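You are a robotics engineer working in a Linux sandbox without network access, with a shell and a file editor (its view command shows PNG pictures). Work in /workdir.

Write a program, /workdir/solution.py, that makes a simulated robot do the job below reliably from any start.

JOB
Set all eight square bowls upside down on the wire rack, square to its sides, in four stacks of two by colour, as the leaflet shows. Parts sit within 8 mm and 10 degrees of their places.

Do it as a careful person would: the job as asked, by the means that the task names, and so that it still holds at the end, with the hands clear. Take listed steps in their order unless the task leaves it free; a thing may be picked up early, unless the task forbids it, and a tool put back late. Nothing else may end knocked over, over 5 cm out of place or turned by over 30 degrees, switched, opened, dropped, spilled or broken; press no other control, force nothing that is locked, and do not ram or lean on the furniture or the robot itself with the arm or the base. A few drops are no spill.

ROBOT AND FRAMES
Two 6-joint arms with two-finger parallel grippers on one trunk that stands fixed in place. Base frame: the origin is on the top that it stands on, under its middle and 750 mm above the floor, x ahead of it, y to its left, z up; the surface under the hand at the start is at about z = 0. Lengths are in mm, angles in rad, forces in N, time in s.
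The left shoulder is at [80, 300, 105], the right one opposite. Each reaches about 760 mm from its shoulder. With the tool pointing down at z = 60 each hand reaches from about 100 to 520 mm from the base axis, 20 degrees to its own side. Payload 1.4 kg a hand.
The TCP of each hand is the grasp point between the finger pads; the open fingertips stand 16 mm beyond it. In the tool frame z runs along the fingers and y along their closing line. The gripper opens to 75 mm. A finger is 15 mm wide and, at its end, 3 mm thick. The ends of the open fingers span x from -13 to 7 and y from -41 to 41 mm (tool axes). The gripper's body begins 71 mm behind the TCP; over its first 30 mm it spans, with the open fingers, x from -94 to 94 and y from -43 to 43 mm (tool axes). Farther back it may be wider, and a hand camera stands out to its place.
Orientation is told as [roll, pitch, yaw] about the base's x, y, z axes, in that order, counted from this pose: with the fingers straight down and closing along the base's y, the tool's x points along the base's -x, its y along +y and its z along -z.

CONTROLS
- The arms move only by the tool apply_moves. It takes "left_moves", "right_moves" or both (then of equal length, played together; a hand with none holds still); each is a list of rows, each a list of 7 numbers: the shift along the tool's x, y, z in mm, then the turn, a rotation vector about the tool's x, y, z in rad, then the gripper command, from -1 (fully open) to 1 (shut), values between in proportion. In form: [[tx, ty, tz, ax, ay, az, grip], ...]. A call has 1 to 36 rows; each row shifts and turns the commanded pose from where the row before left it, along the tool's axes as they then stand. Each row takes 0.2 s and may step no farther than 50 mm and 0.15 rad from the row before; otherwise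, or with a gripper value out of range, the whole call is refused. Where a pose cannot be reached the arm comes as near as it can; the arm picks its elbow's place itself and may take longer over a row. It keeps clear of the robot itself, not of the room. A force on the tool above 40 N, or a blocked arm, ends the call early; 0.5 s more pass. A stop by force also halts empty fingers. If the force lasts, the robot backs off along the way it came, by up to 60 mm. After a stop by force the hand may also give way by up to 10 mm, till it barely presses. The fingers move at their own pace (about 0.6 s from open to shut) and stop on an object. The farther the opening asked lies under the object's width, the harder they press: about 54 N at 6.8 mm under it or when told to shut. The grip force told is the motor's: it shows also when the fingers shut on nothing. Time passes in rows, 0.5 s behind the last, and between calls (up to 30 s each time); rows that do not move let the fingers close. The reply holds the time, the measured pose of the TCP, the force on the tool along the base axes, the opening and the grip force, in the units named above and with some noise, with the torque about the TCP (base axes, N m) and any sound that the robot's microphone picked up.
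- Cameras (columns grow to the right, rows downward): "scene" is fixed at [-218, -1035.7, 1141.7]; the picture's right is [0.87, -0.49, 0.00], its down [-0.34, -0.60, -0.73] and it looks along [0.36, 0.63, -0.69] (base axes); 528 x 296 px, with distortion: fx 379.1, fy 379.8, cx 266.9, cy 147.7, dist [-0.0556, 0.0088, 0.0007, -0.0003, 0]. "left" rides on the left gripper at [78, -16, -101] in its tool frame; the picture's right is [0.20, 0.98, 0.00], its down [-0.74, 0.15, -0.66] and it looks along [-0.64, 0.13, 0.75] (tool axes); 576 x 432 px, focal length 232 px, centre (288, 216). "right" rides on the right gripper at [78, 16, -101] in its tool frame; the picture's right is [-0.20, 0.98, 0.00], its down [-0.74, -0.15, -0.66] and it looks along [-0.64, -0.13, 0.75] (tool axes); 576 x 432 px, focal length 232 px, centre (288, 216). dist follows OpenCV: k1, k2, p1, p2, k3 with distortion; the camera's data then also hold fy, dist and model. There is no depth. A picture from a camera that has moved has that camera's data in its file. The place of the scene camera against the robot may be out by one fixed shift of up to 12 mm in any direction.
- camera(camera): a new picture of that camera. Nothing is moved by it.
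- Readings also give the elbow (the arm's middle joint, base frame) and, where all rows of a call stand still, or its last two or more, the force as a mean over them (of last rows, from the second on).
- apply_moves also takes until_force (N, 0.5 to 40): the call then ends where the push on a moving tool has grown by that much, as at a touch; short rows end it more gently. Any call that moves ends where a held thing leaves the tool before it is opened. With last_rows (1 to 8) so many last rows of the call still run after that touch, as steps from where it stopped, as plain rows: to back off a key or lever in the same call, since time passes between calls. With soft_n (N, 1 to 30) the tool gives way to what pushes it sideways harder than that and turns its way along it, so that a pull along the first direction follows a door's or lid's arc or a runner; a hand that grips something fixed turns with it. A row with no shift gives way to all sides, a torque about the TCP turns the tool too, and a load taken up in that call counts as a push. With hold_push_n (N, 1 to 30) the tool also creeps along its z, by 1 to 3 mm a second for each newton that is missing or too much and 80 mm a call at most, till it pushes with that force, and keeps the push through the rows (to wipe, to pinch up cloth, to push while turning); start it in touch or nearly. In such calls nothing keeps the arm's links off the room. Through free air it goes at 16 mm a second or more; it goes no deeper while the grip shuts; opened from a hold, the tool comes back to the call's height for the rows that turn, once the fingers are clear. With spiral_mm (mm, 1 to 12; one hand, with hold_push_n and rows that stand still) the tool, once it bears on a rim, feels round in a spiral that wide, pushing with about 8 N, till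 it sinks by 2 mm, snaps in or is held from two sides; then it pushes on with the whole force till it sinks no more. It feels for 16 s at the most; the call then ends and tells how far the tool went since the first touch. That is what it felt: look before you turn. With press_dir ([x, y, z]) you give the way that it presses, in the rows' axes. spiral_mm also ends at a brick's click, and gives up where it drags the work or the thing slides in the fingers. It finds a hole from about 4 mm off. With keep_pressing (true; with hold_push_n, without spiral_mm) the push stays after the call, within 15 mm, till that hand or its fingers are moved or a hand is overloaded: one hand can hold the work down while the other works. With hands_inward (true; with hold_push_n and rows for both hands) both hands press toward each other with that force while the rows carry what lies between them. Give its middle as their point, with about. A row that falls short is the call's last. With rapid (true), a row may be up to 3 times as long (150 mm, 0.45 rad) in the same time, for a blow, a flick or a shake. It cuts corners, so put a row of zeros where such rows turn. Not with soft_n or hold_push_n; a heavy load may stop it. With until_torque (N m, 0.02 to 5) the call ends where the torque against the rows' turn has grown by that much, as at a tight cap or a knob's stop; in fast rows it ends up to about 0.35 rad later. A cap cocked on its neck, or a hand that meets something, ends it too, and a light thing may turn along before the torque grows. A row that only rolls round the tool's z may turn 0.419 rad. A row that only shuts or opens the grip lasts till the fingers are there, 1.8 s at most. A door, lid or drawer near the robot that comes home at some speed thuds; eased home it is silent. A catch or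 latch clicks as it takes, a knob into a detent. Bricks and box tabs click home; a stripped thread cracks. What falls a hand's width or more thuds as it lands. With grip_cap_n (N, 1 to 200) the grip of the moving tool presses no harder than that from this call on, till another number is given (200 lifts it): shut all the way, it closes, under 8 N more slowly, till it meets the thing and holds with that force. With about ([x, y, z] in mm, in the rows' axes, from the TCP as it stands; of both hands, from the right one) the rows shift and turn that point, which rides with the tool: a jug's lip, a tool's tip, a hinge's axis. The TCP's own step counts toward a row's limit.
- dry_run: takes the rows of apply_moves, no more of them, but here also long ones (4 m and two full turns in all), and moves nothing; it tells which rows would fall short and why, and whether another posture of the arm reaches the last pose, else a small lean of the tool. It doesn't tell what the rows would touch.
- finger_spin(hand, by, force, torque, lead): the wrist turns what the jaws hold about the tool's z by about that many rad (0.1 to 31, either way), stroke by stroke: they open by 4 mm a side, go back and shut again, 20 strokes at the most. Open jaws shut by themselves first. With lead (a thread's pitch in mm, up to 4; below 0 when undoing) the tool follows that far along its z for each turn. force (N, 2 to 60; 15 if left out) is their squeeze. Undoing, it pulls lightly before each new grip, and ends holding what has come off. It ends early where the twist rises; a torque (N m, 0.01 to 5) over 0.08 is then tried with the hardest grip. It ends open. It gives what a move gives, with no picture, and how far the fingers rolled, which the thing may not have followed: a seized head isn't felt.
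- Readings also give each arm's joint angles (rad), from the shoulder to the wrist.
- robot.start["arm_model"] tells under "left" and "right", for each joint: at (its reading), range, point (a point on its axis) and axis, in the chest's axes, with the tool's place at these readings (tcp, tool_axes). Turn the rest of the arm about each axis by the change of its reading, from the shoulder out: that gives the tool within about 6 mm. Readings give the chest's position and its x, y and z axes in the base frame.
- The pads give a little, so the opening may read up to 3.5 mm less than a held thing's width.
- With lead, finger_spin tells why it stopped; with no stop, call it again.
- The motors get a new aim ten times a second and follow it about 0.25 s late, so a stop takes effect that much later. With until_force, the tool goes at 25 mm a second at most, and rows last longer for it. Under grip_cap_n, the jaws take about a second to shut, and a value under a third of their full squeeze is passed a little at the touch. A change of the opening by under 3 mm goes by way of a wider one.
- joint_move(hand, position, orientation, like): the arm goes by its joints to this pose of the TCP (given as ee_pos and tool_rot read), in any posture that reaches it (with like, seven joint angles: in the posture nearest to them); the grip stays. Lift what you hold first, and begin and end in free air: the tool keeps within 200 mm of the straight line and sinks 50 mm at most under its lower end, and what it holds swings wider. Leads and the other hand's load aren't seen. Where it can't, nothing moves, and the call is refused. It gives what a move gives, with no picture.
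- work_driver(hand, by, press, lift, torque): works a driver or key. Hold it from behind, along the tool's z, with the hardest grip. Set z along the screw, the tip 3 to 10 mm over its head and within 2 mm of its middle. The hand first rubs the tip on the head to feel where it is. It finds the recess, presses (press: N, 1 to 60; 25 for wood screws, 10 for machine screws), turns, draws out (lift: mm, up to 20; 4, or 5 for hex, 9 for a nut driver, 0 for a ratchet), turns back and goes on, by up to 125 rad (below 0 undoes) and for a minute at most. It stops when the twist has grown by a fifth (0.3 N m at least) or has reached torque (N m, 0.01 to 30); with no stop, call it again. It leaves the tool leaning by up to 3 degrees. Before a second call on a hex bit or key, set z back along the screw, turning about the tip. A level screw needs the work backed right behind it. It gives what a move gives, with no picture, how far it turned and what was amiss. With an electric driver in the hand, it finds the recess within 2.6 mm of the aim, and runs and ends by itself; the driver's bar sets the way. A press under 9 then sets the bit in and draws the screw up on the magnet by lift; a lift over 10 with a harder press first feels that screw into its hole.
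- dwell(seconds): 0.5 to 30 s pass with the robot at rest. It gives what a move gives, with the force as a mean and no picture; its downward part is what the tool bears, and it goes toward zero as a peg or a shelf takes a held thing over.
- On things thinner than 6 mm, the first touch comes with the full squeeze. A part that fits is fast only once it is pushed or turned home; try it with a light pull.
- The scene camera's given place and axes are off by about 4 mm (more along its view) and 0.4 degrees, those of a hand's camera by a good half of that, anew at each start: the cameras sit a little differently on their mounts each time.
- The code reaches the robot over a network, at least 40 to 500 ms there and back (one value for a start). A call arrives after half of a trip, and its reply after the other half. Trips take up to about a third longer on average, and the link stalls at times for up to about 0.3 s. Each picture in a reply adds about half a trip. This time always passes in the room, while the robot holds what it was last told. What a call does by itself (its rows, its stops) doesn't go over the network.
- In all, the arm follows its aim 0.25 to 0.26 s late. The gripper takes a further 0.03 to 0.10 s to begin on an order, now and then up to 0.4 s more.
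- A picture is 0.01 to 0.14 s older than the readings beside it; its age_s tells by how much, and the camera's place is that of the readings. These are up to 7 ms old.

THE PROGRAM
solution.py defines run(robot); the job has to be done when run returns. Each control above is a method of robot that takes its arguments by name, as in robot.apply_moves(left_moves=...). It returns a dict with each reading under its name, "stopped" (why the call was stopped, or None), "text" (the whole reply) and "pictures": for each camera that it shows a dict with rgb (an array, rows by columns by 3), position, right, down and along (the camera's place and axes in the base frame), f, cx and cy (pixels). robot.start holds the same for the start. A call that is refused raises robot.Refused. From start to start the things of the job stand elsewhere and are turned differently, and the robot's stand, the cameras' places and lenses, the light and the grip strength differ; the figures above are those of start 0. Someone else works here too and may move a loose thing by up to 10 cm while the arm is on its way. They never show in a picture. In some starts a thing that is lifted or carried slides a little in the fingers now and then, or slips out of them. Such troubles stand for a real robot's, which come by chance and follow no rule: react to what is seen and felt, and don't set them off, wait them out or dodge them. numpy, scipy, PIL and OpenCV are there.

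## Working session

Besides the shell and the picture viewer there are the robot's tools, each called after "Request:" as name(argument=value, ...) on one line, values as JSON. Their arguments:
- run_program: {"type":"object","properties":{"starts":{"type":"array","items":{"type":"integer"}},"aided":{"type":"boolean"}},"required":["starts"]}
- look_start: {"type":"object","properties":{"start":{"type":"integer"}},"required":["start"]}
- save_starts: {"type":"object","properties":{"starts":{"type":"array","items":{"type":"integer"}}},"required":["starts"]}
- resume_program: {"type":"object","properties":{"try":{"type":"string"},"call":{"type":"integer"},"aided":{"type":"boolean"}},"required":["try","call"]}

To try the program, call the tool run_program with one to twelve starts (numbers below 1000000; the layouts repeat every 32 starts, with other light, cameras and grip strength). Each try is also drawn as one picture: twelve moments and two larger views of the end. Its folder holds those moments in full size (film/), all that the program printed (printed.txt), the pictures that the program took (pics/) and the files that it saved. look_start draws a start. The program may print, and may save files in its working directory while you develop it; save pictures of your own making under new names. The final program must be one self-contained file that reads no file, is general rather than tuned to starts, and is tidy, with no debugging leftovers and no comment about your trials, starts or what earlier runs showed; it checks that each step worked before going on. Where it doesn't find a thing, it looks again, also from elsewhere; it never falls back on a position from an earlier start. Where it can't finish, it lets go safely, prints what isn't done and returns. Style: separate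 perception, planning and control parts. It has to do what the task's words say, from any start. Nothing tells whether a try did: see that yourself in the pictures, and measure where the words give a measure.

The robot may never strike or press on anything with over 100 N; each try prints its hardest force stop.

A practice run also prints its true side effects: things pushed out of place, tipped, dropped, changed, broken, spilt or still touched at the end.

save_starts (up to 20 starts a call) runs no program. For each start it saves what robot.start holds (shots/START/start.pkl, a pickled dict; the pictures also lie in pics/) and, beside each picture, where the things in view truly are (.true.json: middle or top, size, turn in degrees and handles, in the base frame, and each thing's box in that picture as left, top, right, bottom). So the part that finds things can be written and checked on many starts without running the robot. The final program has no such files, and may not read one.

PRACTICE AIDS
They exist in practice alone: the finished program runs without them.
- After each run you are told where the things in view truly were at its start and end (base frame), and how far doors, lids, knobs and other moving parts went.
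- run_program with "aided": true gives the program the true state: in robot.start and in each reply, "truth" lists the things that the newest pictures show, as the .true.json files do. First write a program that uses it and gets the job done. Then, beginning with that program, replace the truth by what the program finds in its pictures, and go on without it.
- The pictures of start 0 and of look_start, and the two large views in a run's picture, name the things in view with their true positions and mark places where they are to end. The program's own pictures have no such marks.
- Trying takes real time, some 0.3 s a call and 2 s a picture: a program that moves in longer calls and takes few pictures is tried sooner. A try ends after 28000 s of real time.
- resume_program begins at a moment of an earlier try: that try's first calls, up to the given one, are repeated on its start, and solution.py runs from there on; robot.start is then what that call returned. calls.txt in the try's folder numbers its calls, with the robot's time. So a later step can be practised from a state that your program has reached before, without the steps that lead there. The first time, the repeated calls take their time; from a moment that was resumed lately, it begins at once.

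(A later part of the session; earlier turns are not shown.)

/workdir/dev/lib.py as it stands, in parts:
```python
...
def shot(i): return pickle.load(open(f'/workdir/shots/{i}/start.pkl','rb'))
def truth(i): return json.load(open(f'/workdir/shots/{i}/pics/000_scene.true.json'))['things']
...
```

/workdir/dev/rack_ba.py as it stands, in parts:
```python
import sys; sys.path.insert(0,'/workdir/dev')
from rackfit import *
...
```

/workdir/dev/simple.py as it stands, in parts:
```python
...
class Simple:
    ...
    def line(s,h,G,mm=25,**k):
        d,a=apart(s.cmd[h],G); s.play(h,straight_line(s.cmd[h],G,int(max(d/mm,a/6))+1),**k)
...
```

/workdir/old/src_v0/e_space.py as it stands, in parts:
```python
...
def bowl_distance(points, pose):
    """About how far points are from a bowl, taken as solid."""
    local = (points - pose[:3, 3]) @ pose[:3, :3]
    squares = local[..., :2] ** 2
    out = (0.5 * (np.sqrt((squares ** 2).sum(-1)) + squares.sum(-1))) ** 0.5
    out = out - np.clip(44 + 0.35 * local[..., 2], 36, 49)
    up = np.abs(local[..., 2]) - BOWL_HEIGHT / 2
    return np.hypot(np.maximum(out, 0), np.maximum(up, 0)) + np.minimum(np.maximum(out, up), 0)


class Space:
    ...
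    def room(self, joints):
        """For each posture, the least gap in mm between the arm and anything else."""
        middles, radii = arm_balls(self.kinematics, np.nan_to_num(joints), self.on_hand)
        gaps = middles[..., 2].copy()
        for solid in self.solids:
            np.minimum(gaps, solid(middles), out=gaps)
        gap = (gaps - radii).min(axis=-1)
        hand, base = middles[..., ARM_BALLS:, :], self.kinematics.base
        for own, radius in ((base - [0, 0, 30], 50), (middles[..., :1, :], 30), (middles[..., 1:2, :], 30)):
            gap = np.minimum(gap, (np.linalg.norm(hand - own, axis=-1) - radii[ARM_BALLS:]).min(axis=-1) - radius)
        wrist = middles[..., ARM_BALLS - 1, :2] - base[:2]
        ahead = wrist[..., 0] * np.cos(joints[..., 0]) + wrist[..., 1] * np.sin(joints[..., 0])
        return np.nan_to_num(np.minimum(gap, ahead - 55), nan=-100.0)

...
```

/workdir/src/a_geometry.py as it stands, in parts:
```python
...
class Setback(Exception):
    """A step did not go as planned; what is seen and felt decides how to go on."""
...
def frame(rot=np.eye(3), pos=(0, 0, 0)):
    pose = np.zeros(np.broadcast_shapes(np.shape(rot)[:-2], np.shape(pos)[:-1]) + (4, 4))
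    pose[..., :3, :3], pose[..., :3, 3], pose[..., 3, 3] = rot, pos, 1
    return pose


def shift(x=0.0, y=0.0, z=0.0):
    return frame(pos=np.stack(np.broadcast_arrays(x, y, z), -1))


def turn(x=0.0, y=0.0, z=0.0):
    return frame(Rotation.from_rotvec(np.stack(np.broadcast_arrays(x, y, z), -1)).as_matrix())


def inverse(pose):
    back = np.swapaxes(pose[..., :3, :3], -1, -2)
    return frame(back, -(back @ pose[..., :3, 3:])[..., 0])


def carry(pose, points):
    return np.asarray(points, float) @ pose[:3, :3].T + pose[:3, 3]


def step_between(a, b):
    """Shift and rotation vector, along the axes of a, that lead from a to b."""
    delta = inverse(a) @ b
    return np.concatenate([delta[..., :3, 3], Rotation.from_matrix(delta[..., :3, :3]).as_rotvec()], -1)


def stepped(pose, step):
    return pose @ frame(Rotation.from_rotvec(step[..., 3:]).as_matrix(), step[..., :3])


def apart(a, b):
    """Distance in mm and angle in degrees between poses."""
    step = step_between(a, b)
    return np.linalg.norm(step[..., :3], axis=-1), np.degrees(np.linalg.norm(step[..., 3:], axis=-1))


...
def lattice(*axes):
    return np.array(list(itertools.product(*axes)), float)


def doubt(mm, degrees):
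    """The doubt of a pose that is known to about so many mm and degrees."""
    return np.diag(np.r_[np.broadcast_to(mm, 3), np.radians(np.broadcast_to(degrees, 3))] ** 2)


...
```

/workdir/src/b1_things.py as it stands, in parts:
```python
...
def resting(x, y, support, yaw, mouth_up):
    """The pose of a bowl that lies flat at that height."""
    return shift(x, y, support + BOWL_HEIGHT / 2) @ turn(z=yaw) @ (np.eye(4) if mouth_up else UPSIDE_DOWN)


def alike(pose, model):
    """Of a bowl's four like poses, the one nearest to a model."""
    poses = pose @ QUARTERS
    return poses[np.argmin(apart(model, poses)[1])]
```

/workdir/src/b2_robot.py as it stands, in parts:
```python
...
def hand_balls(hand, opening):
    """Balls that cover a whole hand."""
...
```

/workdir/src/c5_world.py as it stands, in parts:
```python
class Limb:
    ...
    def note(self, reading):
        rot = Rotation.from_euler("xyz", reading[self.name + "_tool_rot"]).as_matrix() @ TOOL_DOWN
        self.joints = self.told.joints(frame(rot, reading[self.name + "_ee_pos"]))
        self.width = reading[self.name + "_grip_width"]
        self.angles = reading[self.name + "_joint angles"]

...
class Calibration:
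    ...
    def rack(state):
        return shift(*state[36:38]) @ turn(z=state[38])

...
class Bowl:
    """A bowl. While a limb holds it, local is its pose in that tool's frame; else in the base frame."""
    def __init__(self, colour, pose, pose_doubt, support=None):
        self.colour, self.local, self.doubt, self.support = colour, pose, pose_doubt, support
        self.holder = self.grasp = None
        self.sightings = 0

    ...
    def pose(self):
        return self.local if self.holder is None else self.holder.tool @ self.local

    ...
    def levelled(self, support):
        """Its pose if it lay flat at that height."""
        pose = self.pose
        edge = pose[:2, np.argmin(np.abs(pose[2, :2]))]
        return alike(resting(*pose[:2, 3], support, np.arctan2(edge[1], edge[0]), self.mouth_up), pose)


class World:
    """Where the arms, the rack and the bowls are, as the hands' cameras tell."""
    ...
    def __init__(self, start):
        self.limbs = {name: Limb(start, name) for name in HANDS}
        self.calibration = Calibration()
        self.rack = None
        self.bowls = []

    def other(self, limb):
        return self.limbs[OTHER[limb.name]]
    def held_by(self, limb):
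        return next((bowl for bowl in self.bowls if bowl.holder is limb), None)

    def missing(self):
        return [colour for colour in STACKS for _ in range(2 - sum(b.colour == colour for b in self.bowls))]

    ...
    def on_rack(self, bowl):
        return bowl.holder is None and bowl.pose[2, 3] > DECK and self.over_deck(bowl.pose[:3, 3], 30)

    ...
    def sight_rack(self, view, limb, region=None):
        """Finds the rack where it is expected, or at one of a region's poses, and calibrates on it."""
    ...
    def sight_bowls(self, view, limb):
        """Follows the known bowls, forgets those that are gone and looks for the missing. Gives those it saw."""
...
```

View /tmp/a.png

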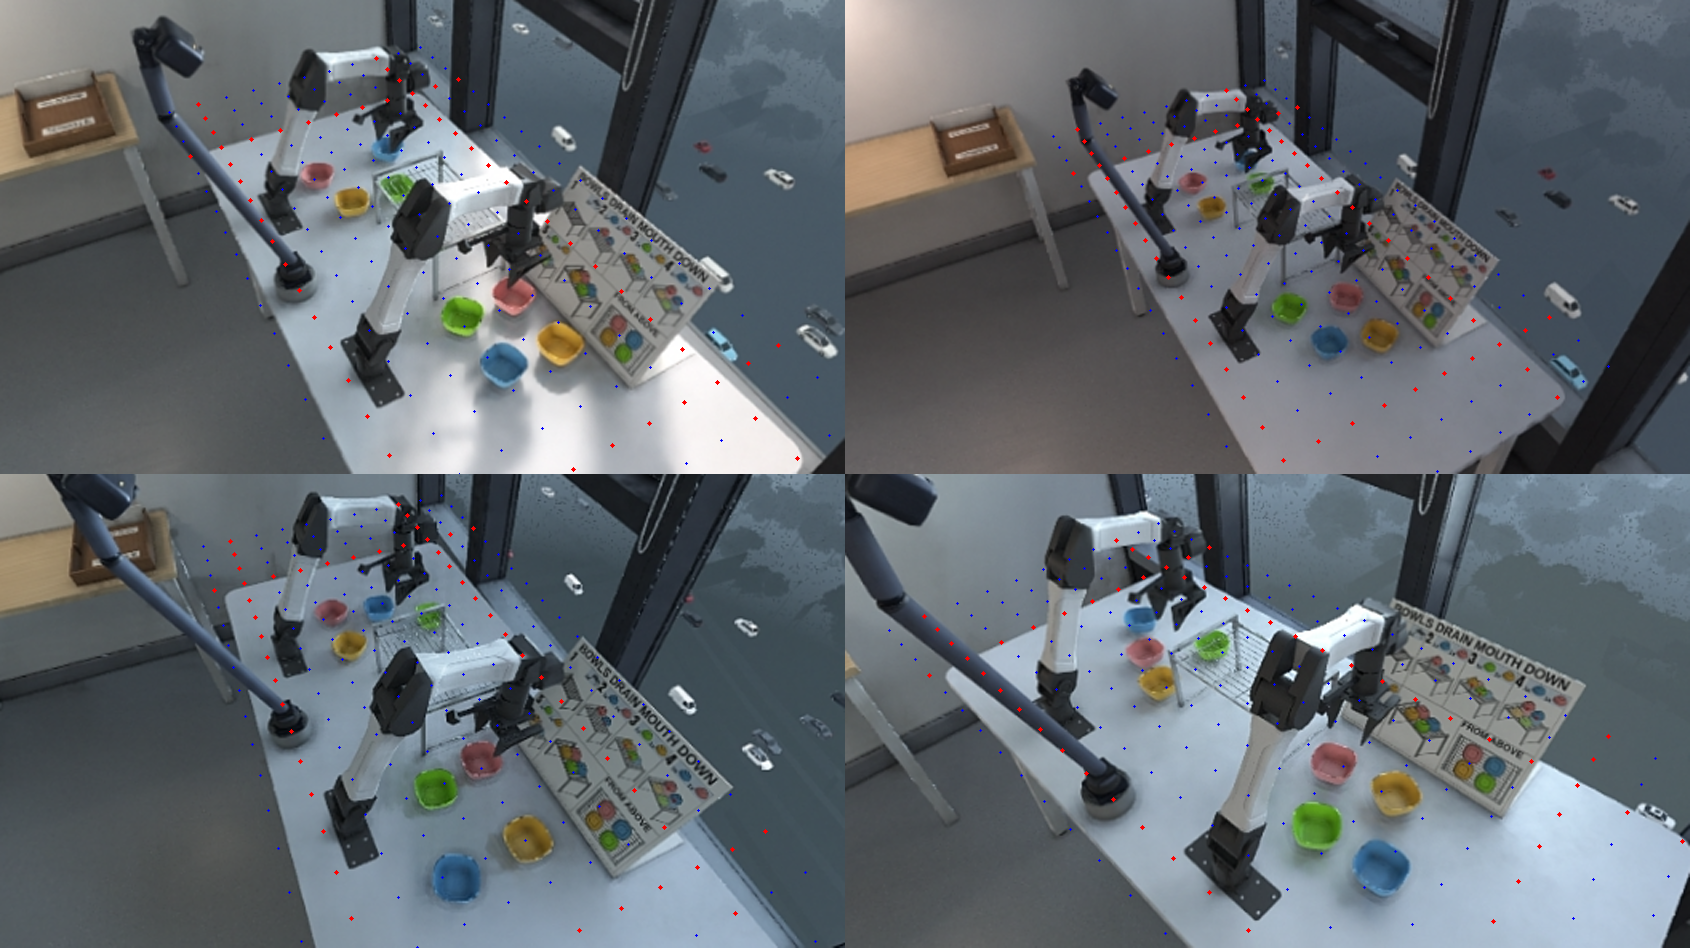

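```bash
cd /workdir
cat > src/e1_space.py <<'E'
# ----------------------------------------------------------------------------
# Planning
# ----------------------------------------------------------------------------

WORKSPACE = np.array([(-160, -720), (700, 720)])
TRUNK_RADIUS = 55.0
LEAFLET_LEAN, LEAFLET_HEIGHT = 0.35, 300.0
BOWL_BALLS = np.c_[lattice((-24, 0, 24), (-24, 0, 24), [3]), [25.0] * 9]


def box_distance(points, low, high):
    beyond = np.maximum(np.asarray(low) - points, points - np.asarray(high))
    return np.linalg.norm(np.maximum(beyond, 0), axis=-1) + np.minimum(beyond.max(axis=-1), 0)


def ball_distance(points, middles, radii):
    squares = (points ** 2).sum(-1)[..., None] - 2 * points @ np.swapaxes(middles, -1, -2) \
        + (middles ** 2).sum(-1)[..., None, :]
    return (np.sqrt(np.maximum(squares, 0)) - radii).min(axis=-1)


def bowl_distance(points, pose):
    """About how far points are from a bowl, taken as solid."""
    x, y, z = np.moveaxis(np.abs(carry(inverse(pose) , points) + [0, 0, 1000]), -1, 0)
    z -= 1000
    out = np.cbrt(x * x * x + y * y * y) - np.clip(42 + 0.35 * z, 33, 48)
    up = np.abs(z) - BOWL_HEIGHT / 2
    return np.hypot(np.maximum(out, 0), np.maximum(up, 0)) + np.minimum(np.maximum(out, up), 0)


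def rack_distance(points, pose):
    """How far points are from the rack, with the room under its deck taken as solid."""
    points = np.abs(carry(inverse(pose), points))
    return np.minimum(box_distance(points, (-999, -999, -999), (*RACK_HALF, RACK_BARS[2, 1, 2])),
                      box_distance(points, RACK_BARS[0, 0] * [1, 1, 0], RACK_BARS[0, 1]))


def hand_load(limb, opening, load=None):
    """Balls that cover a hand, and a bowl at that pose in it."""
    balls = hand_balls(limb.name, opening)
    return balls if load is None else np.vstack([balls, np.c_[carry(load, BOWL_BALLS[:, :3]), BOWL_BALLS[:, 3]]])


class Space:
    """The room that one arm has among the things of the world, but for those that it is to ignore."""

    def __init__(self, world, limb, on_hand, ignoring=(), floor=0.0):
        self.model, self.on_hand, self.rack = limb.model, on_hand, world.rack
        self.floor = floor if world.rack is not None else RACK_BARS[0, 1, 2]
        bowls = [bowl for bowl in world.bowls if bowl not in ignoring and bowl.holder is not limb]
        self.bowls = [bowl.pose for bowl in bowls if bowl.pose[2, 3] + BOWL_HEIGHT / 2 > floor]
        other = world.other(limb)
        middles, radii = other.model.balls(other.joints, hand_load(other, other.width))
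        count = 0 if other in ignoring else len(radii)
        self.balls = np.vstack([other.model.base - [0, 0, 30], middles[:count]]), np.r_[70, radii[:count]]
        # The leaflet stands behind the things of the job, so the arms keep to the near side of them.
        far = world.start_reach if world.rack is None else world.rack[0, 3] + RACK_HALF[0]
        self.far = [max([far] + [bowl.pose[0, 3] + 50 for bowl in world.bowls
                                 if bowl.holder is None and side * bowl.pose[1, 3] > 0]) + 15 for side in (1, -1)]

    def distance(self, points):
        """How far points are from the nearest thing above the floor."""
        x, y, z = np.moveaxis(points, -1, 0)
        behind = np.where(y > 0, *self.far) + LEAFLET_LEAN * np.minimum(z, LEAFLET_HEIGHT) - x
        gaps = [np.maximum(behind, z - LEAFLET_HEIGHT), np.hypot(x, y) - TRUNK_RADIUS,
                -box_distance(points[..., :2], *WORKSPACE), ball_distance(points, *self.balls)]
        gaps += [bowl_distance(points, pose) for pose in self.bowls]
        if self.rack is not None:
            gaps.append(rack_distance(points, self.rack))
        return np.min(gaps, axis=0)

    def room(self, joints):
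        """For each posture, the least gap in mm between the arm and anything else."""
        middles, radii = self.model.balls(np.nan_to_num(joints), self.on_hand)
        gap = (np.minimum(self.distance(middles), middles[..., 2] - self.floor) - radii).min(axis=-1)
        hand, base = middles[..., ARM_BALLS:, :], self.model.base
        for own, radius in ((base - [0, 0, 30], 50), (middles[..., :1, :], 30), (middles[..., 1:2, :], 30)):
            gap = np.minimum(gap, (np.linalg.norm(hand - own, axis=-1) - radii[ARM_BALLS:]).min(axis=-1) - radius)
        wrist = middles[..., ARM_BALLS - 1, :2] - base[:2]
        ahead = wrist[..., 0] * np.cos(joints[..., 0]) + wrist[..., 1] * np.sin(joints[..., 0])
        return np.nan_to_num(np.minimum(gap, ahead - 55), nan=-100.0)

    def ease(self, tools, least_room=3.0):
        """For rows of tool poses, how easily the arm takes all of them: about 1 at best, under 0 if it cannot."""
        joints = self.model.joints(tools)
        slack = self.model.slack(joints).min(axis=-1)
        room = np.full(slack.shape, -100.0)
        room[slack > 0.05] = self.room(joints[slack > 0.05]).min(axis=-1)
        shares = np.minimum([(slack - 0.05) / 0.2, (room - least_room) / 25], 1.5)
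        return np.where(shares.min(axis=0) > 0, 0.8 * np.minimum(shares.min(axis=0), 1) + 0.15 * shares.mean(axis=0), -9)

    def route(self, start, goal, random, margin=35.0):
        """Postures that lead from start to goal with as much room as can be had, and the room that they lack."""
        low, high = self.model.low + 0.06, self.model.high - 0.06
        shares = np.linspace(0, 1, 28)[:, None]
        bows = np.sin(np.pi * shares * [1, 2, 3]) / [1, 2, 3]
        direct = start + shares * (goal - start)
        ends = self.room(np.array([start, goal]))
        wanted = np.minimum(margin, np.minimum(ends[0] + 250 * shares, ends[1] + 250 * (1 - shares)))[:, 0]

        def judge(bends):
            paths = np.clip(direct + bows @ bends, np.minimum(low, direct), np.maximum(high, direct))
            lack = np.maximum(wanted - self.room(paths), 0)
            length = np.linalg.norm(np.diff(paths, axis=-2) * [3, 3, 2, 1, 1, 0.6], axis=-1).sum(-1)
            return length + 0.02 * (lack ** 2).mean(-1) + 0.1 * lack.max(-1), lack.max(-1), paths

        best, width = np.zeros((3, 6)), np.full((3, 6), 0.4)
        for turn_count in range(14):
            lack = judge(best)[1]
            if lack < 4 and turn_count not in (1, 2, 3):
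                break
            bends = np.concatenate([best[None], best + width * random.standard_normal((60, 3, 6))])
            elite = bends[np.argsort(judge(bends)[0])[:8]]
            best, width = elite[0], 0.5 * width + 0.45 * elite.std(axis=0)
        _, lack, path = judge(best)
        return path, lack
E
python - <<'E'
p='/workdir/src/e1_space.py'; s=open(p).read()
s=s.replace('''    x, y, z = np.moveaxis(np.abs(carry(inverse(pose) , points) + [0, 0, 1000]), -1, 0)
    z -= 1000
    out = np.cbrt(x * x * x + y * y * y)''','''    x, y, z = np.moveaxis(carry(inverse(pose), points), -1, 0)
    out = np.cbrt(np.abs(x * x * x) + np.abs(y * y * y))''')
open(p,'w').write(s)
p='/workdir/src/c5_world.py'; s=open(p).read()
s=s.replace("        self.bowls = []\n","        self.bowls = []\n        self.start_reach = max(limb.tool[0, 3] for limb in self.limbs.values()) + 50\n")
open(p,'w').write(s)
E
cat > src/e2_plans.py <<'E'
FAR, NEAR = 70.0, 25.0
REST = np.array([0.0, -0.35, 1.5, 1.2, 0.0, 0.0])


class Grasp:
    """A tool's pose in a bowl's frame, the way back from there, and how far the tool tips on that way."""

    def __init__(self, by_base, tool, back, tip=0.0):
        self.by_base, self.tool, self.back, self.tip = by_base, tool, np.asarray(back, float), tip
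        self.opening, self.closing = (WIDE_OPEN, 63.0) if by_base else (36.0, 0.0)

    def at(self, gap):
        gap = np.asarray(gap, float)
        return frame(pos=gap[..., None] * self.back) @ self.tool @ turn(y=-self.tip * np.maximum(gap, 0) / FAR)

    @property
    def way(self):
        return self.at([0, NEAR, (NEAR + FAR) / 2, FAR])

    def holds(self, width):
        return 69 < width < 74.6 if self.by_base else 1.2 < width < 9


def wall_grasps():
    """Pinches of a wall just under the rim, with the fingers along its slope."""
    grasps = []
    for quarter, side, slant in itertools.product(QUARTERS, (0, np.pi), (0.1, -0.25, -0.6)):
        wall = quarter @ shift(0, 44.5, 18) @ turn(x=-0.3)
        grasps.append(Grasp(False, wall @ frame(TOOL_DOWN) @ turn(z=side) @ turn(y=slant), wall[:3, 2]))
    return grasps


def base_grasps(slant=0.7, depth=15.5):
    """Grips across the base, with the tips as far up the wall as the open fingers go. The slant gives the reach."""
    tool = shift(z=depth - BOWL_HEIGHT / 2) @ turn(y=-slant) @ shift(-4, 0, -15)
    return [Grasp(True, quarter @ tool, (0, 0, -1), tip) for quarter in QUARTERS for tip in TIPS]


TIPS = (0.0, 0.12, 0.24, 0.36)
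WALL_GRASPS, BASE_GRASPS = wall_grasps(), base_grasps()


class Planner:
    """Chooses what to do next, and the poses to do it in."""

    def __init__(self, world):
        self.world = world
        self.random = np.random.default_rng(0)

    def placer(self, bowl):
        """The arm that reaches this bowl's stack."""
        return self.world.limbs["left" if STACKS[bowl.colour][1] > 0 else "right"]

    def place(self, colour, layer):
        return self.world.rack @ resting(*STACKS[colour], DECK + layer * NESTING, 0.0, False)

    def misfit(self, bowl, layer):
        """How far a bowl is off its place in that layer; up to 1 is well within what the job allows."""
        place = self.place(bowl.colour, layer)
        step = step_between(place, alike(bowl.pose, place))
        return max(np.linalg.norm(step[:3]) / 6, abs(step[2]) / (NESTING / 2), np.linalg.norm(step[3:]) / 0.12)

    def stack(self, colour):
        """The bowls that sit in their places in one stack, from the bottom up."""
        bowls = sorted((b for b in self.world.bowls if b.colour == colour and self.world.on_rack(b)),
                       key=lambda b: b.pose[2, 3])
        stack = []
        for bowl in bowls:
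            if self.misfit(bowl, len(stack)) < 1:
                stack.append(bowl)
        return stack

    def undone(self):
        return [(colour, layer) for colour, layer in ORDER if len(self.stack(colour)) <= layer]

    def due(self):
        """The next step of the leaflet for which there is a bowl."""
        counts = {colour: sum(b.colour == colour for b in self.world.bowls) for colour in STACKS}
        return next(((colour, layer) for colour, layer in self.undone() if counts[colour] > layer), None)

    def astray(self):
        """The bowls that lie on the rack out of place, the highest first."""
        bowls = [b for b in self.world.bowls if self.world.on_rack(b) and b not in self.stack(b.colour)]
        return sorted(bowls, key=lambda b: -b.pose[2, 3])

    def seat(self, bowl):
        """Where a held bowl is to come to rest: on the lower one of its stack, or just clear of its neighbours."""
        stack = self.stack(bowl.colour)
        if stack:
            return shift(z=NESTING) @ stack[-1].levelled(DECK)
        x, y = STACKS[bowl.colour]
        return self.world.rack @ resting(1.035 * x, y, DECK, 0.0, False)

    def route(self, limb, goal):
        """Postures that take an arm and its load to a goal, above all that lies on the table."""
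        bowl = self.world.held_by(limb)
        space = Space(self.world, limb, hand_load(limb, limb.width, bowl and bowl.local), floor=BOWL_HEIGHT + 5)
        for _ in range(3):
            path, lack = space.route(limb.joints, goal, self.random)
            if lack < 18:
                return path
        raise Setback(f"the {limb.name} arm has no free way")

    def viewpoint(self, limb, target, distance, slope, unlike=(), clear_of=None):
        """A posture in which the camera sees a target from about so far and so steeply, unlike those given."""
        count, random = 5000, self.random
        far = distance * random.uniform(0.85, 1.25, count)
        steep = np.clip(slope + random.uniform(-0.3, 0.3, count), 0, np.pi / 2)
        sights = shift(*target) @ turn(z=random.uniform(-np.pi, np.pi, count)) @ turn(y=np.pi / 2 + steep) \
            @ turn(z=random.uniform(-np.pi, np.pi, count)) @ shift(z=-far)
        joints = limb.model.joints(sights @ turn(x=-0.42) @ inverse(limb.mount))
        keep = limb.model.slack(joints) > 0.12
        joints, sights, far, steep = joints[keep], sights[keep], far[keep], steep[keep]
        space = Space(self.world, limb, hand_load(limb, WIDE_OPEN), floor=BOWL_HEIGHT + 5)
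        room = space.room(joints)
        if clear_of is not None:
            middles, radii = limb.model.balls(joints, space.on_hand)
            room = np.minimum(room, (ball_distance(middles, *clear_of) - radii).min(axis=-1) - 50)
        rays = target + np.linspace(0.25, 0.9, 6)[:, None] * (sights[:, None, :3, 3] - target)
        blocked = np.maximum(25 - space.distance(rays).min(axis=-1), 0)
        cost = 3 * np.abs(far / distance - 1) + 3 * np.abs(steep - slope) + 0.03 * blocked \
            + 0.25 * np.abs(joints - limb.joints).max(axis=-1) + 0.05 * np.maximum(45 - room, 0) + 99 * (room < 25)
        if len(unlike):
            cost -= 1.5 * np.minimum(np.linalg.norm(joints[:, None] - np.array(unlike), axis=-1).min(axis=-1), 1.5)
        if not len(cost) or cost.min() > 50:
            raise Setback(f"the {limb.name} hand finds no place to look from")
        return joints[cost.argmin()]

    def grasp_merits(self, limb, bowl, poses, ignoring=()):
        """The grasps that suit a bowl lying at these poses, and their merits for each pose."""
        grasps = WALL_GRASPS if poses[0, 2, 2] > 0 else BASE_GRASPS
        space = Space(self.world, limb, hand_load(limb, grasps[0].opening), (bowl, *ignoring))
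        merits = space.ease(poses[:, None, None] @ np.array([grasp.way for grasp in grasps]))
        return grasps, merits - 0.5 * np.array([grasp.tip for grasp in grasps])

    def pick(self, bowl):
        """The arm and the grasp to take up a bowl with, and their merit; None if there is no way."""
        placer = self.placer(bowl)
        best = self.world.other(placer) if bowl.mouth_up else placer
        options = []
        for limb in self.world.limbs.values():
            grasps, merits = self.grasp_merits(limb, bowl, bowl.pose[None], [self.world.other(limb)])
            for grasp, merit in zip(grasps, merits[0]):
                if merit > -1:
                    glare = max((bowl.pose @ grasp.tool @ limb.mount)[0, 2], 0)
                    merit += 0.7 * (limb is best) - 0.1 * glare - 0.4 * bowl.tried.count(grasp)
                    options.append((merit, limb, grasp))
        return max(options, key=lambda option: option[0], default=None)

    def ways_down(self, limb, bowl, poses):
        """The ways in which a held bowl could be set down, and their merits for each of these poses."""
        back = (0, 0, np.sign(poses[0, 2, 2]))
        ways = [Grasp(bowl.grasp.by_base, inverse(bowl.local), back, tip) for tip in TIPS]
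        space = Space(self.world, limb, hand_load(limb, bowl.grasp.opening), [self.world.other(limb)])
        merits = space.ease(poses[:, None, None] @ np.array([way.way for way in ways]), 0.0)
        return ways, merits - 0.5 * np.array(TIPS)

    def way_to_seat(self, limb, bowl):
        """The seat, turned as suits the hand, and the way down to it; None if it cannot be reached so."""
        seats = self.seat(bowl) @ QUARTERS
        ways, merits = self.ways_down(limb, bowl, seats)
        seat, way = np.unravel_index(merits.argmax(), merits.shape)
        return (seats[seat], ways[way]) if merits.max() > -1 else None

    def spot(self, limb, bowl):
        """A free pose on the table, and the way down to it, from where the arm that needs the bowl can take it."""
        placer, mouth_up = self.placer(bowl), not bowl.grasp.by_base
        taker = self.world.other(placer) if mouth_up else placer
        x, y, yaw = self.random.uniform((90, -520, -np.pi), (560, 520, np.pi), (6000, 3)).T
        space = Space(self.world, limb, None, [self.world.other(limb)])
        free = np.minimum(space.distance(np.c_[x, y, 0 * x + 30]), np.hypot(x - limb.model.base[0], y - limb.model.base[1]) - 70)
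        poses = resting(x, y, 0.0, yaw, mouth_up)[free > 72]
        free = free[free > 72]
        ways, merits = self.ways_down(limb, bowl, poses)
        first = np.minimum(merits.max(axis=1), 0.8) + np.minimum(free, 110) / 80 \
            - np.linalg.norm(poses[:, :3, 3] - taker.model.base, axis=1) / 1500
        chosen = np.argsort(-first)[:120]
        second = self.grasp_merits(taker, bowl, poses[chosen], [self.world.other(taker)])[1].max(axis=1)
        best = chosen[np.argmax(first[chosen] + 1.5 * second)]
        if merits[best].max() < -1:
            raise Setback(f"there is no spot to set the {bowl.colour} bowl down")
        return poses[best], ways[merits[best].argmax()]

    def hand_over(self, giver, bowl):
        """A pose in the air for a pinched bowl and the other hand's grasp on it; None if there is none."""
        taker, random = self.world.other(giver), self.random
        leaving = Grasp(False, inverse(bowl.local), bowl.grasp.back).at([0, FAR * 0.7])
        grasps = [grasp for grasp in BASE_GRASPS if not grasp.tip]
        coming = np.array([grasp.at([0, FAR]) for grasp in grasps])
        giving = Space(self.world, giver, hand_load(giver, 20, bowl.local), [taker], BOWL_HEIGHT)
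        taking = Space(self.world, taker, hand_load(taker, WIDE_OPEN), [giver, bowl], BOWL_HEIGHT)

        def merits(poses, quarters):
            tools = poses[:, None] @ leaving, poses[:, None] @ coming[quarters]
            joints = giver.model.joints(tools[0]), taker.model.joints(tools[1])
            slack = np.minimum(giver.model.slack(joints[0]), taker.model.slack(joints[1])).min(axis=-1)
            merit, ok = np.full(len(poses), -9.0), np.flatnonzero(slack > 0.08)[:1500]
            room = np.minimum(giving.room(joints[0][ok]), taking.room(joints[1][ok])).min(axis=-1)
            middles, radii = taker.model.balls(joints[1][ok, 0], taking.on_hand)
            between = (ball_distance(middles, *giver.model.balls(joints[0][ok, 0], hand_load(giver, 20))) - radii).min(-1)
            sight = (tools[1][ok, 1] @ taker.mount)[:, :3, 2]
            place = poses[ok, :3, 3]
            merit[ok] = np.minimum(slack[ok], 0.3) * 3 + np.minimum(room, 40) / 30 + np.minimum(between, 25) / 20 \
                - 0.4 * np.maximum(sight[:, 2], -0.5) - 0.2 * np.maximum(sight[:, 0], 0) - place[:, 2] / 300 \
                - np.maximum(place[:, 0] - self.world.rack[0, 3] + RACK_HALF[0] + 70, 0) / 100 \
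                - 9 * ((room < 12) | (between < 4))
            return merit

        count = 60000
        poses = frame(Rotation.random(count, random).as_matrix(),
                      random.uniform((120, -150, 110), (320, 150, 360), (count, 3)))
        quarters = random.integers(4, size=count)
        for width in (1.0, 0.6, 0.3, 0.0):
            merit = merits(poses, quarters)
            top = np.resize(np.argsort(-merit)[:15], 900)
            jitter = width * random.standard_normal((900, 6)) * [18, 18, 18, 0.14, 0.14, 0.14]
            jitter[:15] = 0
            poses, quarters = stepped(poses[top], jitter), quarters[top]
        self.last = merit.max()
        return (poses[0], grasps[quarters[0]]) if merit.max() > -3 else None
E
sed -i 's/        self.sightings = 0/        self.sightings, self.tried = 0, []/' src/c5_world.py
cat > dev/fake.py <<'E'
from lib import *
def world_of(i):
    W=World(shot(i)); t=truth(i); cols=['yellow']*2+['pink']*2+['green']*2+['blue']*2
    r=[x for x in t if 'rack' in x['name']][0]; W.rack=shift(*r['centre'][:2])
    for c,x in zip(cols,[x for x in t if 'square' in x['name']]):
        W.bowls.append(Bowl(c,resting(*x['centre'][:2],0,np.radians(x['yaw']),True),doubt(1,1),0.))
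    for l in W.limbs.values(): l.joints=REST.copy()
    return W
E
cat > /tmp/t.py <<'E'
import sys; sys.path.insert(0,'/workdir/dev')
from fake import *
for i in (0,29,4):
  W=world_of(i); P=Planner(W); b=W.bowls[6]; L=W.limbs['left']
  for g in WALL_GRASPS[:6]:
    b.holder=L; b.grasp=g; b.local=inverse(g.tool); t=time.time()
    r=P.hand_over(L,b)
    if r is None: print(i,WALL_GRASPS.index(g),None); continue
    H,c=r; R=W.limbs['right']
    print(i,WALL_GRASPS.index(g),round(P.last,2),H[:3,3].round(),'axis',H[:3,2].round(2),'wall',H[:3,1].round(2),'k',BASE_GRASPS.index(c)//4,'look',(H@c.tool@R.mount)[:3,2].round(1),L.model.joints(H@g.tool).round(1),R.model.joints(H@c.tool).round(1),round(time.time()-t,1))
E
python /tmp/t.py
```

```text
0 0 2.63 [207. -50. 281.] axis [-0.41  0.91 -0.05] wall [ 0.74  0.3  -0.61] k 3 look [ 0.6  0.4 -0.7] [-0.7 -0.4  2.3 -0.6 -0.7 -0.7] [ 0.4 -0.6  1.9  1.   0.9  1.5] 0.4
0 1 2.78 [208.  29. 253.] axis [-0.51  0.85  0.12] wall [-0.2  -0.25  0.95] k 1 look [ 0.   0.3 -0.9] [-1.3 -0.7  1.9  0.9  0.1  1.7] [ 0.6 -0.1  1.7  1.1  0.9  1.8] 0.3
0 2 2.82 [198.  75. 243.] axis [-0.75  0.66  0.02] wall [-0.34 -0.42  0.84] k 1 look [ 0.1  0.4 -0.9] [-1.5 -0.8  1.9  1.   0.3  1.7] [0.7 0.1 1.5 1.1 0.9 1.4] 0.3
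0 3 2.65 [189.  71. 272.] axis [-0.54  0.84  0.05] wall [-0.76 -0.52  0.39] k 1 look [ 0.6  0.6 -0.5] [-1.7 -0.8  1.9  0.9  0.9 -0.7] [ 0.8 -0.4  2.1  0.1  0.6  1.8] 0.3
0 4 2.5 [211.  35. 269.] axis [-0.4   0.92  0.06] wall [-0.9  -0.4   0.14] k 1 look [ 0.8  0.5 -0.3] [-1.6 -0.9  2.4 -0.2  0.8  0. ] [ 0.8 -0.5  2.3 -0.2  0.5  1.7] 0.3
0 5 2.14 [240.  31. 311.] axis [-0.35  0.93  0.05] wall [-0.87 -0.35  0.35] k 1 look [ 0.7  0.5 -0.5] [-1.4 -0.8  2.5 -0.6  0.6 -0. ] [ 0.7 -0.5  2.   0.3  0.6  1.8] 0.3
29 0 2.46 [161. -36. 312.] axis [-0.61  0.78 -0.17] wall [ 0.78  0.54 -0.32] k 3 look [ 0.6  0.6 -0.5] [-1.  -0.8  2.3 -0.1 -0.2 -0.3] [ 0.5 -0.6  1.8  0.9  0.9  1.2] 0.3
29 1 2.47 [166.  72. 270.] axis [-0.6   0.79 -0.12] wall [-0.39 -0.17  0.9 ] k 1 look [ 0.2  0.2 -1. ] [-2.  -0.9  2.1  0.8  0.9  1.6] [ 0.9 -0.1  1.4  1.2  0.7  1.8] 0.3
29 2 2.65 [157.  48. 190.] axis [-0.67  0.72 -0.18] wall [-0.4  -0.15  0.9 ] k 1 look [ 0.2  0.2 -1. ] [-1.8 -1.1  2.4  0.6  0.5  1.7] [ 0.9 -0.1  1.7  1.1  0.7  1.6] 0.3
29 3 2.29 [190.  66. 280.] axis [-0.52  0.86  0.04] wall [-0.77 -0.49  0.4 ] k 1 look [ 0.6  0.6 -0.5] [-1.6 -0.8  1.9  0.9  0.8 -0.7] [ 0.8 -0.4  2.1  0.2  0.6  1.8] 0.4
29 4 1.89 [209.  46. 305.] axis [-0.41  0.91  0.07] wall [-0.9  -0.41  0.1 ] k 1 look [ 0.8  0.6 -0.2] [-1.7 -0.9  2.3 -0.   0.8  0.1] [ 0.8 -0.5  2.2 -0.1  0.5  1.7] 0.4
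29 5 1.64 [240.  31. 311.] axis [-0.35  0.93  0.05] wall [-0.87 -0.35  0.35] k 1 look [ 0.7  0.5 -0.5] [-1.4 -0.8  2.5 -0.6  0.6 -0. ] [ 0.7 -0.5  2.   0.3  0.6  1.8] 0.3
4 0 2.66 [205. -34. 270.] axis [-0.44  0.9  -0.03] wall [ 0.76  0.35 -0.56] k 3 look [ 0.6  0.5 -0.7] [-0.7 -0.4  2.4 -0.5 -0.8 -0.7] [ 0.5 -0.6  2.   0.8  0.8  1.5] 0.3
4 1 2.76 [209.  26. 253.] axis [-0.49  0.86  0.11] wall [-0.2  -0.24  0.95] k 1 look [ 0.   0.3 -0.9] [-1.3 -0.7  1.9  0.8  0.1  1.7] [ 0.6 -0.1  1.7  1.1  0.9  1.8] 0.3
4 2 2.83 [200.  97. 235.] axis [-0.79  0.6  -0.12] wall [-0.51 -0.53  0.67] k 1 look [ 0.3  0.5 -0.8] [-1.8 -0.8  2.1  1.1  0.8  1.7] [0.8 0.1 1.5 0.9 0.9 1.3] 0.3
4 3 2.62 [215.  11. 209.] axis [-0.31  0.94 -0.15] wall [-0.71 -0.12  0.69] k 1 look [ 0.6  0.2 -0.8] [-1.  -0.9  2.3  0.2 -0.1 -0.8] [ 0.7 -0.5  2.1  0.7  0.5  1.8] 0.4
4 4 2.46 [208.  50. 287.] axis [-0.42  0.91 -0.01] wall [-0.89 -0.41  0.18] k 1 look [ 0.8  0.5 -0.3] [-1.7 -1.   2.4 -0.2  0.9  0.1] [ 0.8 -0.5  2.2  0.1  0.5  1.6] 0.4
4 5 2.14 [240.  31. 311.] axis [-0.35  0.93  0.05] wall [-0.87 -0.35  0.35] k 1 look [ 0.7  0.5 -0.5] [-1.4 -0.8  2.5 -0.6  0.6 -0. ] [ 0.7 -0.5  2.   0.3  0.6  1.8] 0.3
```

```bash
cd /workdir
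cat > src/g1_arm.py <<'E'
# ----------------------------------------------------------------------------
# Control
# ----------------------------------------------------------------------------

class Arm:
    """Moves one arm. The command leads the joints by their play, so that they arrive in spite of friction."""

    PLAY = np.array([3, 4, 8, 7, 5, 4]) * 1e-3

    def __init__(self, robot, world, limb):
        self.robot, self.world, self.limb = robot, world, limb
        self.command = None
        self.opening = WIDE_OPEN

    def call(self, control, **arguments):
        try:
            reply = getattr(self.robot, control)(**arguments)
        except self.robot.Refused as refusal:
            self.command = None
            raise Setback(f"a move of the {self.limb.name} arm was refused: {refusal}") from None
        for limb in self.world.limbs.values():
            limb.note(reply)
        if reply["stopped"] or "out of reach" in reply["text"]:
            self.command = None
            raise Setback(f"the {self.limb.name} arm stopped short: {reply['stopped'] or 'out of reach'}")

    def take_stock(self):
        """Rows count from the commanded pose. If that is not known, a move to where the hand is sets it."""
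        if self.command is not None:
            return
        joints = self.limb.joints
        pose = self.limb.told.pose(joints)
        rot = pose[:3, :3] @ TOOL_DOWN
        yaw = np.arctan2(rot[1, 0], rot[0, 0])
        rest = turn(z=-yaw)[:3, :3] @ rot
        angles = [np.arctan2(-rest[1, 2], rest[1, 1]), np.arctan2(-rest[2, 0], rest[0, 0]), yaw]
        try:
            self.call("joint_move", hand=self.limb.name, position=pose[:3, 3].tolist(),
                      orientation=[float(angle) for angle in angles], like=self.limb.angles)
        except Setback as setback:
            print(setback)
        self.command = joints

    def play(self, commands):
        """Commands postures one by one, each a row."""
        told = self.limb.told
        commands = np.clip(commands, told.low + 0.005, told.high - 0.005)
        grip = 1 - 2 * self.opening / WIDE_OPEN
        for part in np.array_split(commands, (len(commands) + 35) // 36):
            poses = told.pose(np.vstack([self.command, part]))
            rows = [step.tolist() + [grip] for step in step_between(poses[:-1], poses[1:])]
            self.call("apply_moves", **{self.limb.name + "_moves": rows})
            self.command = part[-1]
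            if np.abs(self.command - self.limb.joints).max() > 0.1:
                self.command = None
                raise Setback(f"the {self.limb.name} arm did not follow")

    def follow(self, path, pace=1.0):
        """Moves through postures, easing in and out."""
        self.take_stock()
        path = np.vstack([self.limb.joints, path])
        fine = np.vstack([np.linspace(a, b, 6, endpoint=False) for a, b in zip(path, path[1:])] + [path[-1]])
        poses = self.limb.told.pose(fine)
        distances, angles = apart(poses[:-1], poses[1:])
        marks = np.r_[0, np.cumsum(np.maximum(distances / 36, angles / 6.3) / pace + 1e-6)]
        middles = np.arange(int(marks[-1]) + 3) + 0.5
        progress = np.r_[0, np.cumsum(np.minimum(np.minimum(middles, middles[::-1]) / 2, 1))]
        postures = np.array([np.interp(progress * marks[-1] / progress[-1], marks, joint) for joint in fine.T]).T
        commands, lead = [], self.command - self.limb.joints
        for posture, change in zip(postures[1:], np.diff(postures, axis=0)):
            lead = np.where(np.abs(change) > 0.0007, self.PLAY * np.sign(change), lead)
            commands.append(posture + lead)
        self.play(commands + commands[-1:])

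    def glide(self, goal, pace=0.4):
        """Moves the tool along a straight line."""
        start = self.limb.tool
        path = self.limb.model.joints(stepped(start, np.linspace(0, 1, 7)[1:, None] * step_between(start, goal)))
        if self.limb.model.slack(path).min() < 0:
            raise Setback(f"the {self.limb.name} arm cannot reach that far")
        self.follow(path, pace)

    def settle(self, goal, within):
        """Works the tool up to a pose near by."""
        aim = self.limb.model.joints(goal)
        for _ in range(4):
            distance, angle = apart(self.limb.tool, goal)
            if distance < within and angle < 0.6 * within:
                return
            error, lead = aim - self.limb.joints, self.command - self.limb.joints
            push = np.sign(error) * np.clip(lead * np.sign(error), self.PLAY, 4 * self.PLAY)
            self.play([np.where(np.abs(error) > 0.001, aim + push, self.command)])

    def grip(self, opening):
        if opening != self.opening:
            self.take_stock()
            self.opening = opening
            self.play([self.command] * 2)
E
cat > src/g2_job.py <<'E'
class Job:
    """Does the job step by step, each chosen from what is known of the world at that moment."""

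    MOST_STEPS = 110

    def __init__(self, robot):
        self.robot = robot
        self.world = World(robot.start)
        self.planner = Planner(self.world)
        self.limbs = list(self.world.limbs.values())
        self.arms = {limb: Arm(robot, self.world, limb) for limb in self.limbs}

    def travel(self, limb, joints):
        if np.abs(joints - limb.joints).max() > 0.03:
            self.arms[limb].follow(self.planner.route(limb, joints))

    def view(self, limb):
        return self.world.view(limb, self.robot.camera(camera=limb.name)["pictures"][limb.name])

    def look(self, limb):
        """Takes a picture and gives the bowls that were found in it."""
        return self.world.sight_bowls(self.view(limb), limb)

    def watch(self, limb, again=False, unlike=(), clear_of=None):
        """Finds the rack and what is on it, from a good place or again from where the hand is."""
        unlike = list(unlike)
        for _ in range(4):
            if not again:
                self.travel(limb, self.planner.rack_viewpoint(limb, unlike, clear_of))
            view = self.view(limb)
            if self.world.rack is not None and self.world.sight_rack(view, limb) \
                    or self.world.sight_rack(view, limb, self.planner.rack_region()):
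                return self.world.sight_bowls(view, limb)
            again = False
            unlike.append(limb.joints)
        raise Setback("the rack is not to be seen")

    def calibrate(self):
        """Lets each hand see the rack in several postures."""
        for limb in self.limbs:
            self.arms[limb].follow([REST])
        for limb in self.limbs:
            postures = []
            for _ in range(4):
                self.watch(limb, unlike=postures)
                postures.append(limb.joints)
            self.travel(limb, REST)

    def search(self, near):
        """Looks the table over, from near those points outward, till no bowl is missing."""
        world, postures = self.world, []
        for _ in range(2):
            spots = self.planner.spots_to_search(near)
            while len(spots) and world.missing():
                limb = world.limbs["left" if spots[0, 1] > 0 else "right"]
                self.travel(world.other(limb), REST)
                self.travel(limb, self.planner.viewpoint(limb, spots[0], 340, 1.1, postures))
                postures.append(limb.joints)
                view = self.view(limb)
                world.sight_bowls(view, limb)
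                spots = spots[1:][~world.in_plain_sight(view, limb, spots[1:])]

    def approach(self, limb, bowl, grasp):
        """Brings the open fingers round a bowl, looking twice on the way, and closes them."""
        arm = self.arms[limb]
        arm.grip(grasp.opening)
        planned = bowl.pose
        self.travel(limb, limb.model.joints(planned @ grasp.at(FAR)))
        for gap in (NEAR, 0.0):
            if bowl not in self.look(limb):
                raise Setback(f"the {bowl.colour} bowl is not seen where it was")
            pose = alike(bowl.pose, planned)
            distance, angle = apart(pose, planned)
            if distance > (16 if gap else 7) or angle > 12:
                raise Setback(f"the {bowl.colour} bowl lies elsewhere than planned")
            planned = pose
            arm.glide(pose @ grasp.at(gap))
            if gap or not grasp.by_base:
                arm.settle(pose @ grasp.at(gap), 1.5)
        for deeper in (2.5, 5.0, None):
            arm.grip(grasp.closing)
            if grasp.holds(limb.width):
                return pose
            arm.grip(grasp.opening)
            if not (grasp.by_base and deeper):
                break
            arm.glide(pose @ grasp.at(-deeper))
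        raise Setback(f"the fingers found no hold on the {bowl.colour} bowl")

    def check_hold(self, limb, bowl):
        """Sees how a bowl sits in the fingers."""
        if not bowl.grasp.holds(limb.width):
            raise Setback(f"the {bowl.colour} bowl has slipped")
        return bowl in self.look(limb)

    def take(self, bowl):
        """Takes up a bowl that lies on the table or on the rack."""
        choice = self.planner.pick(bowl)
        if choice is None:
            raise Setback(f"neither hand can take the {bowl.colour} bowl")
        _, limb, grasp = choice
        bowl.tried.append(grasp)
        self.travel(self.world.other(limb), REST)
        self.backing = limb, bowl.pose @ grasp.back_pose
        pose = self.approach(limb, bowl, grasp)
E
echo
```

```text
(no output)
```

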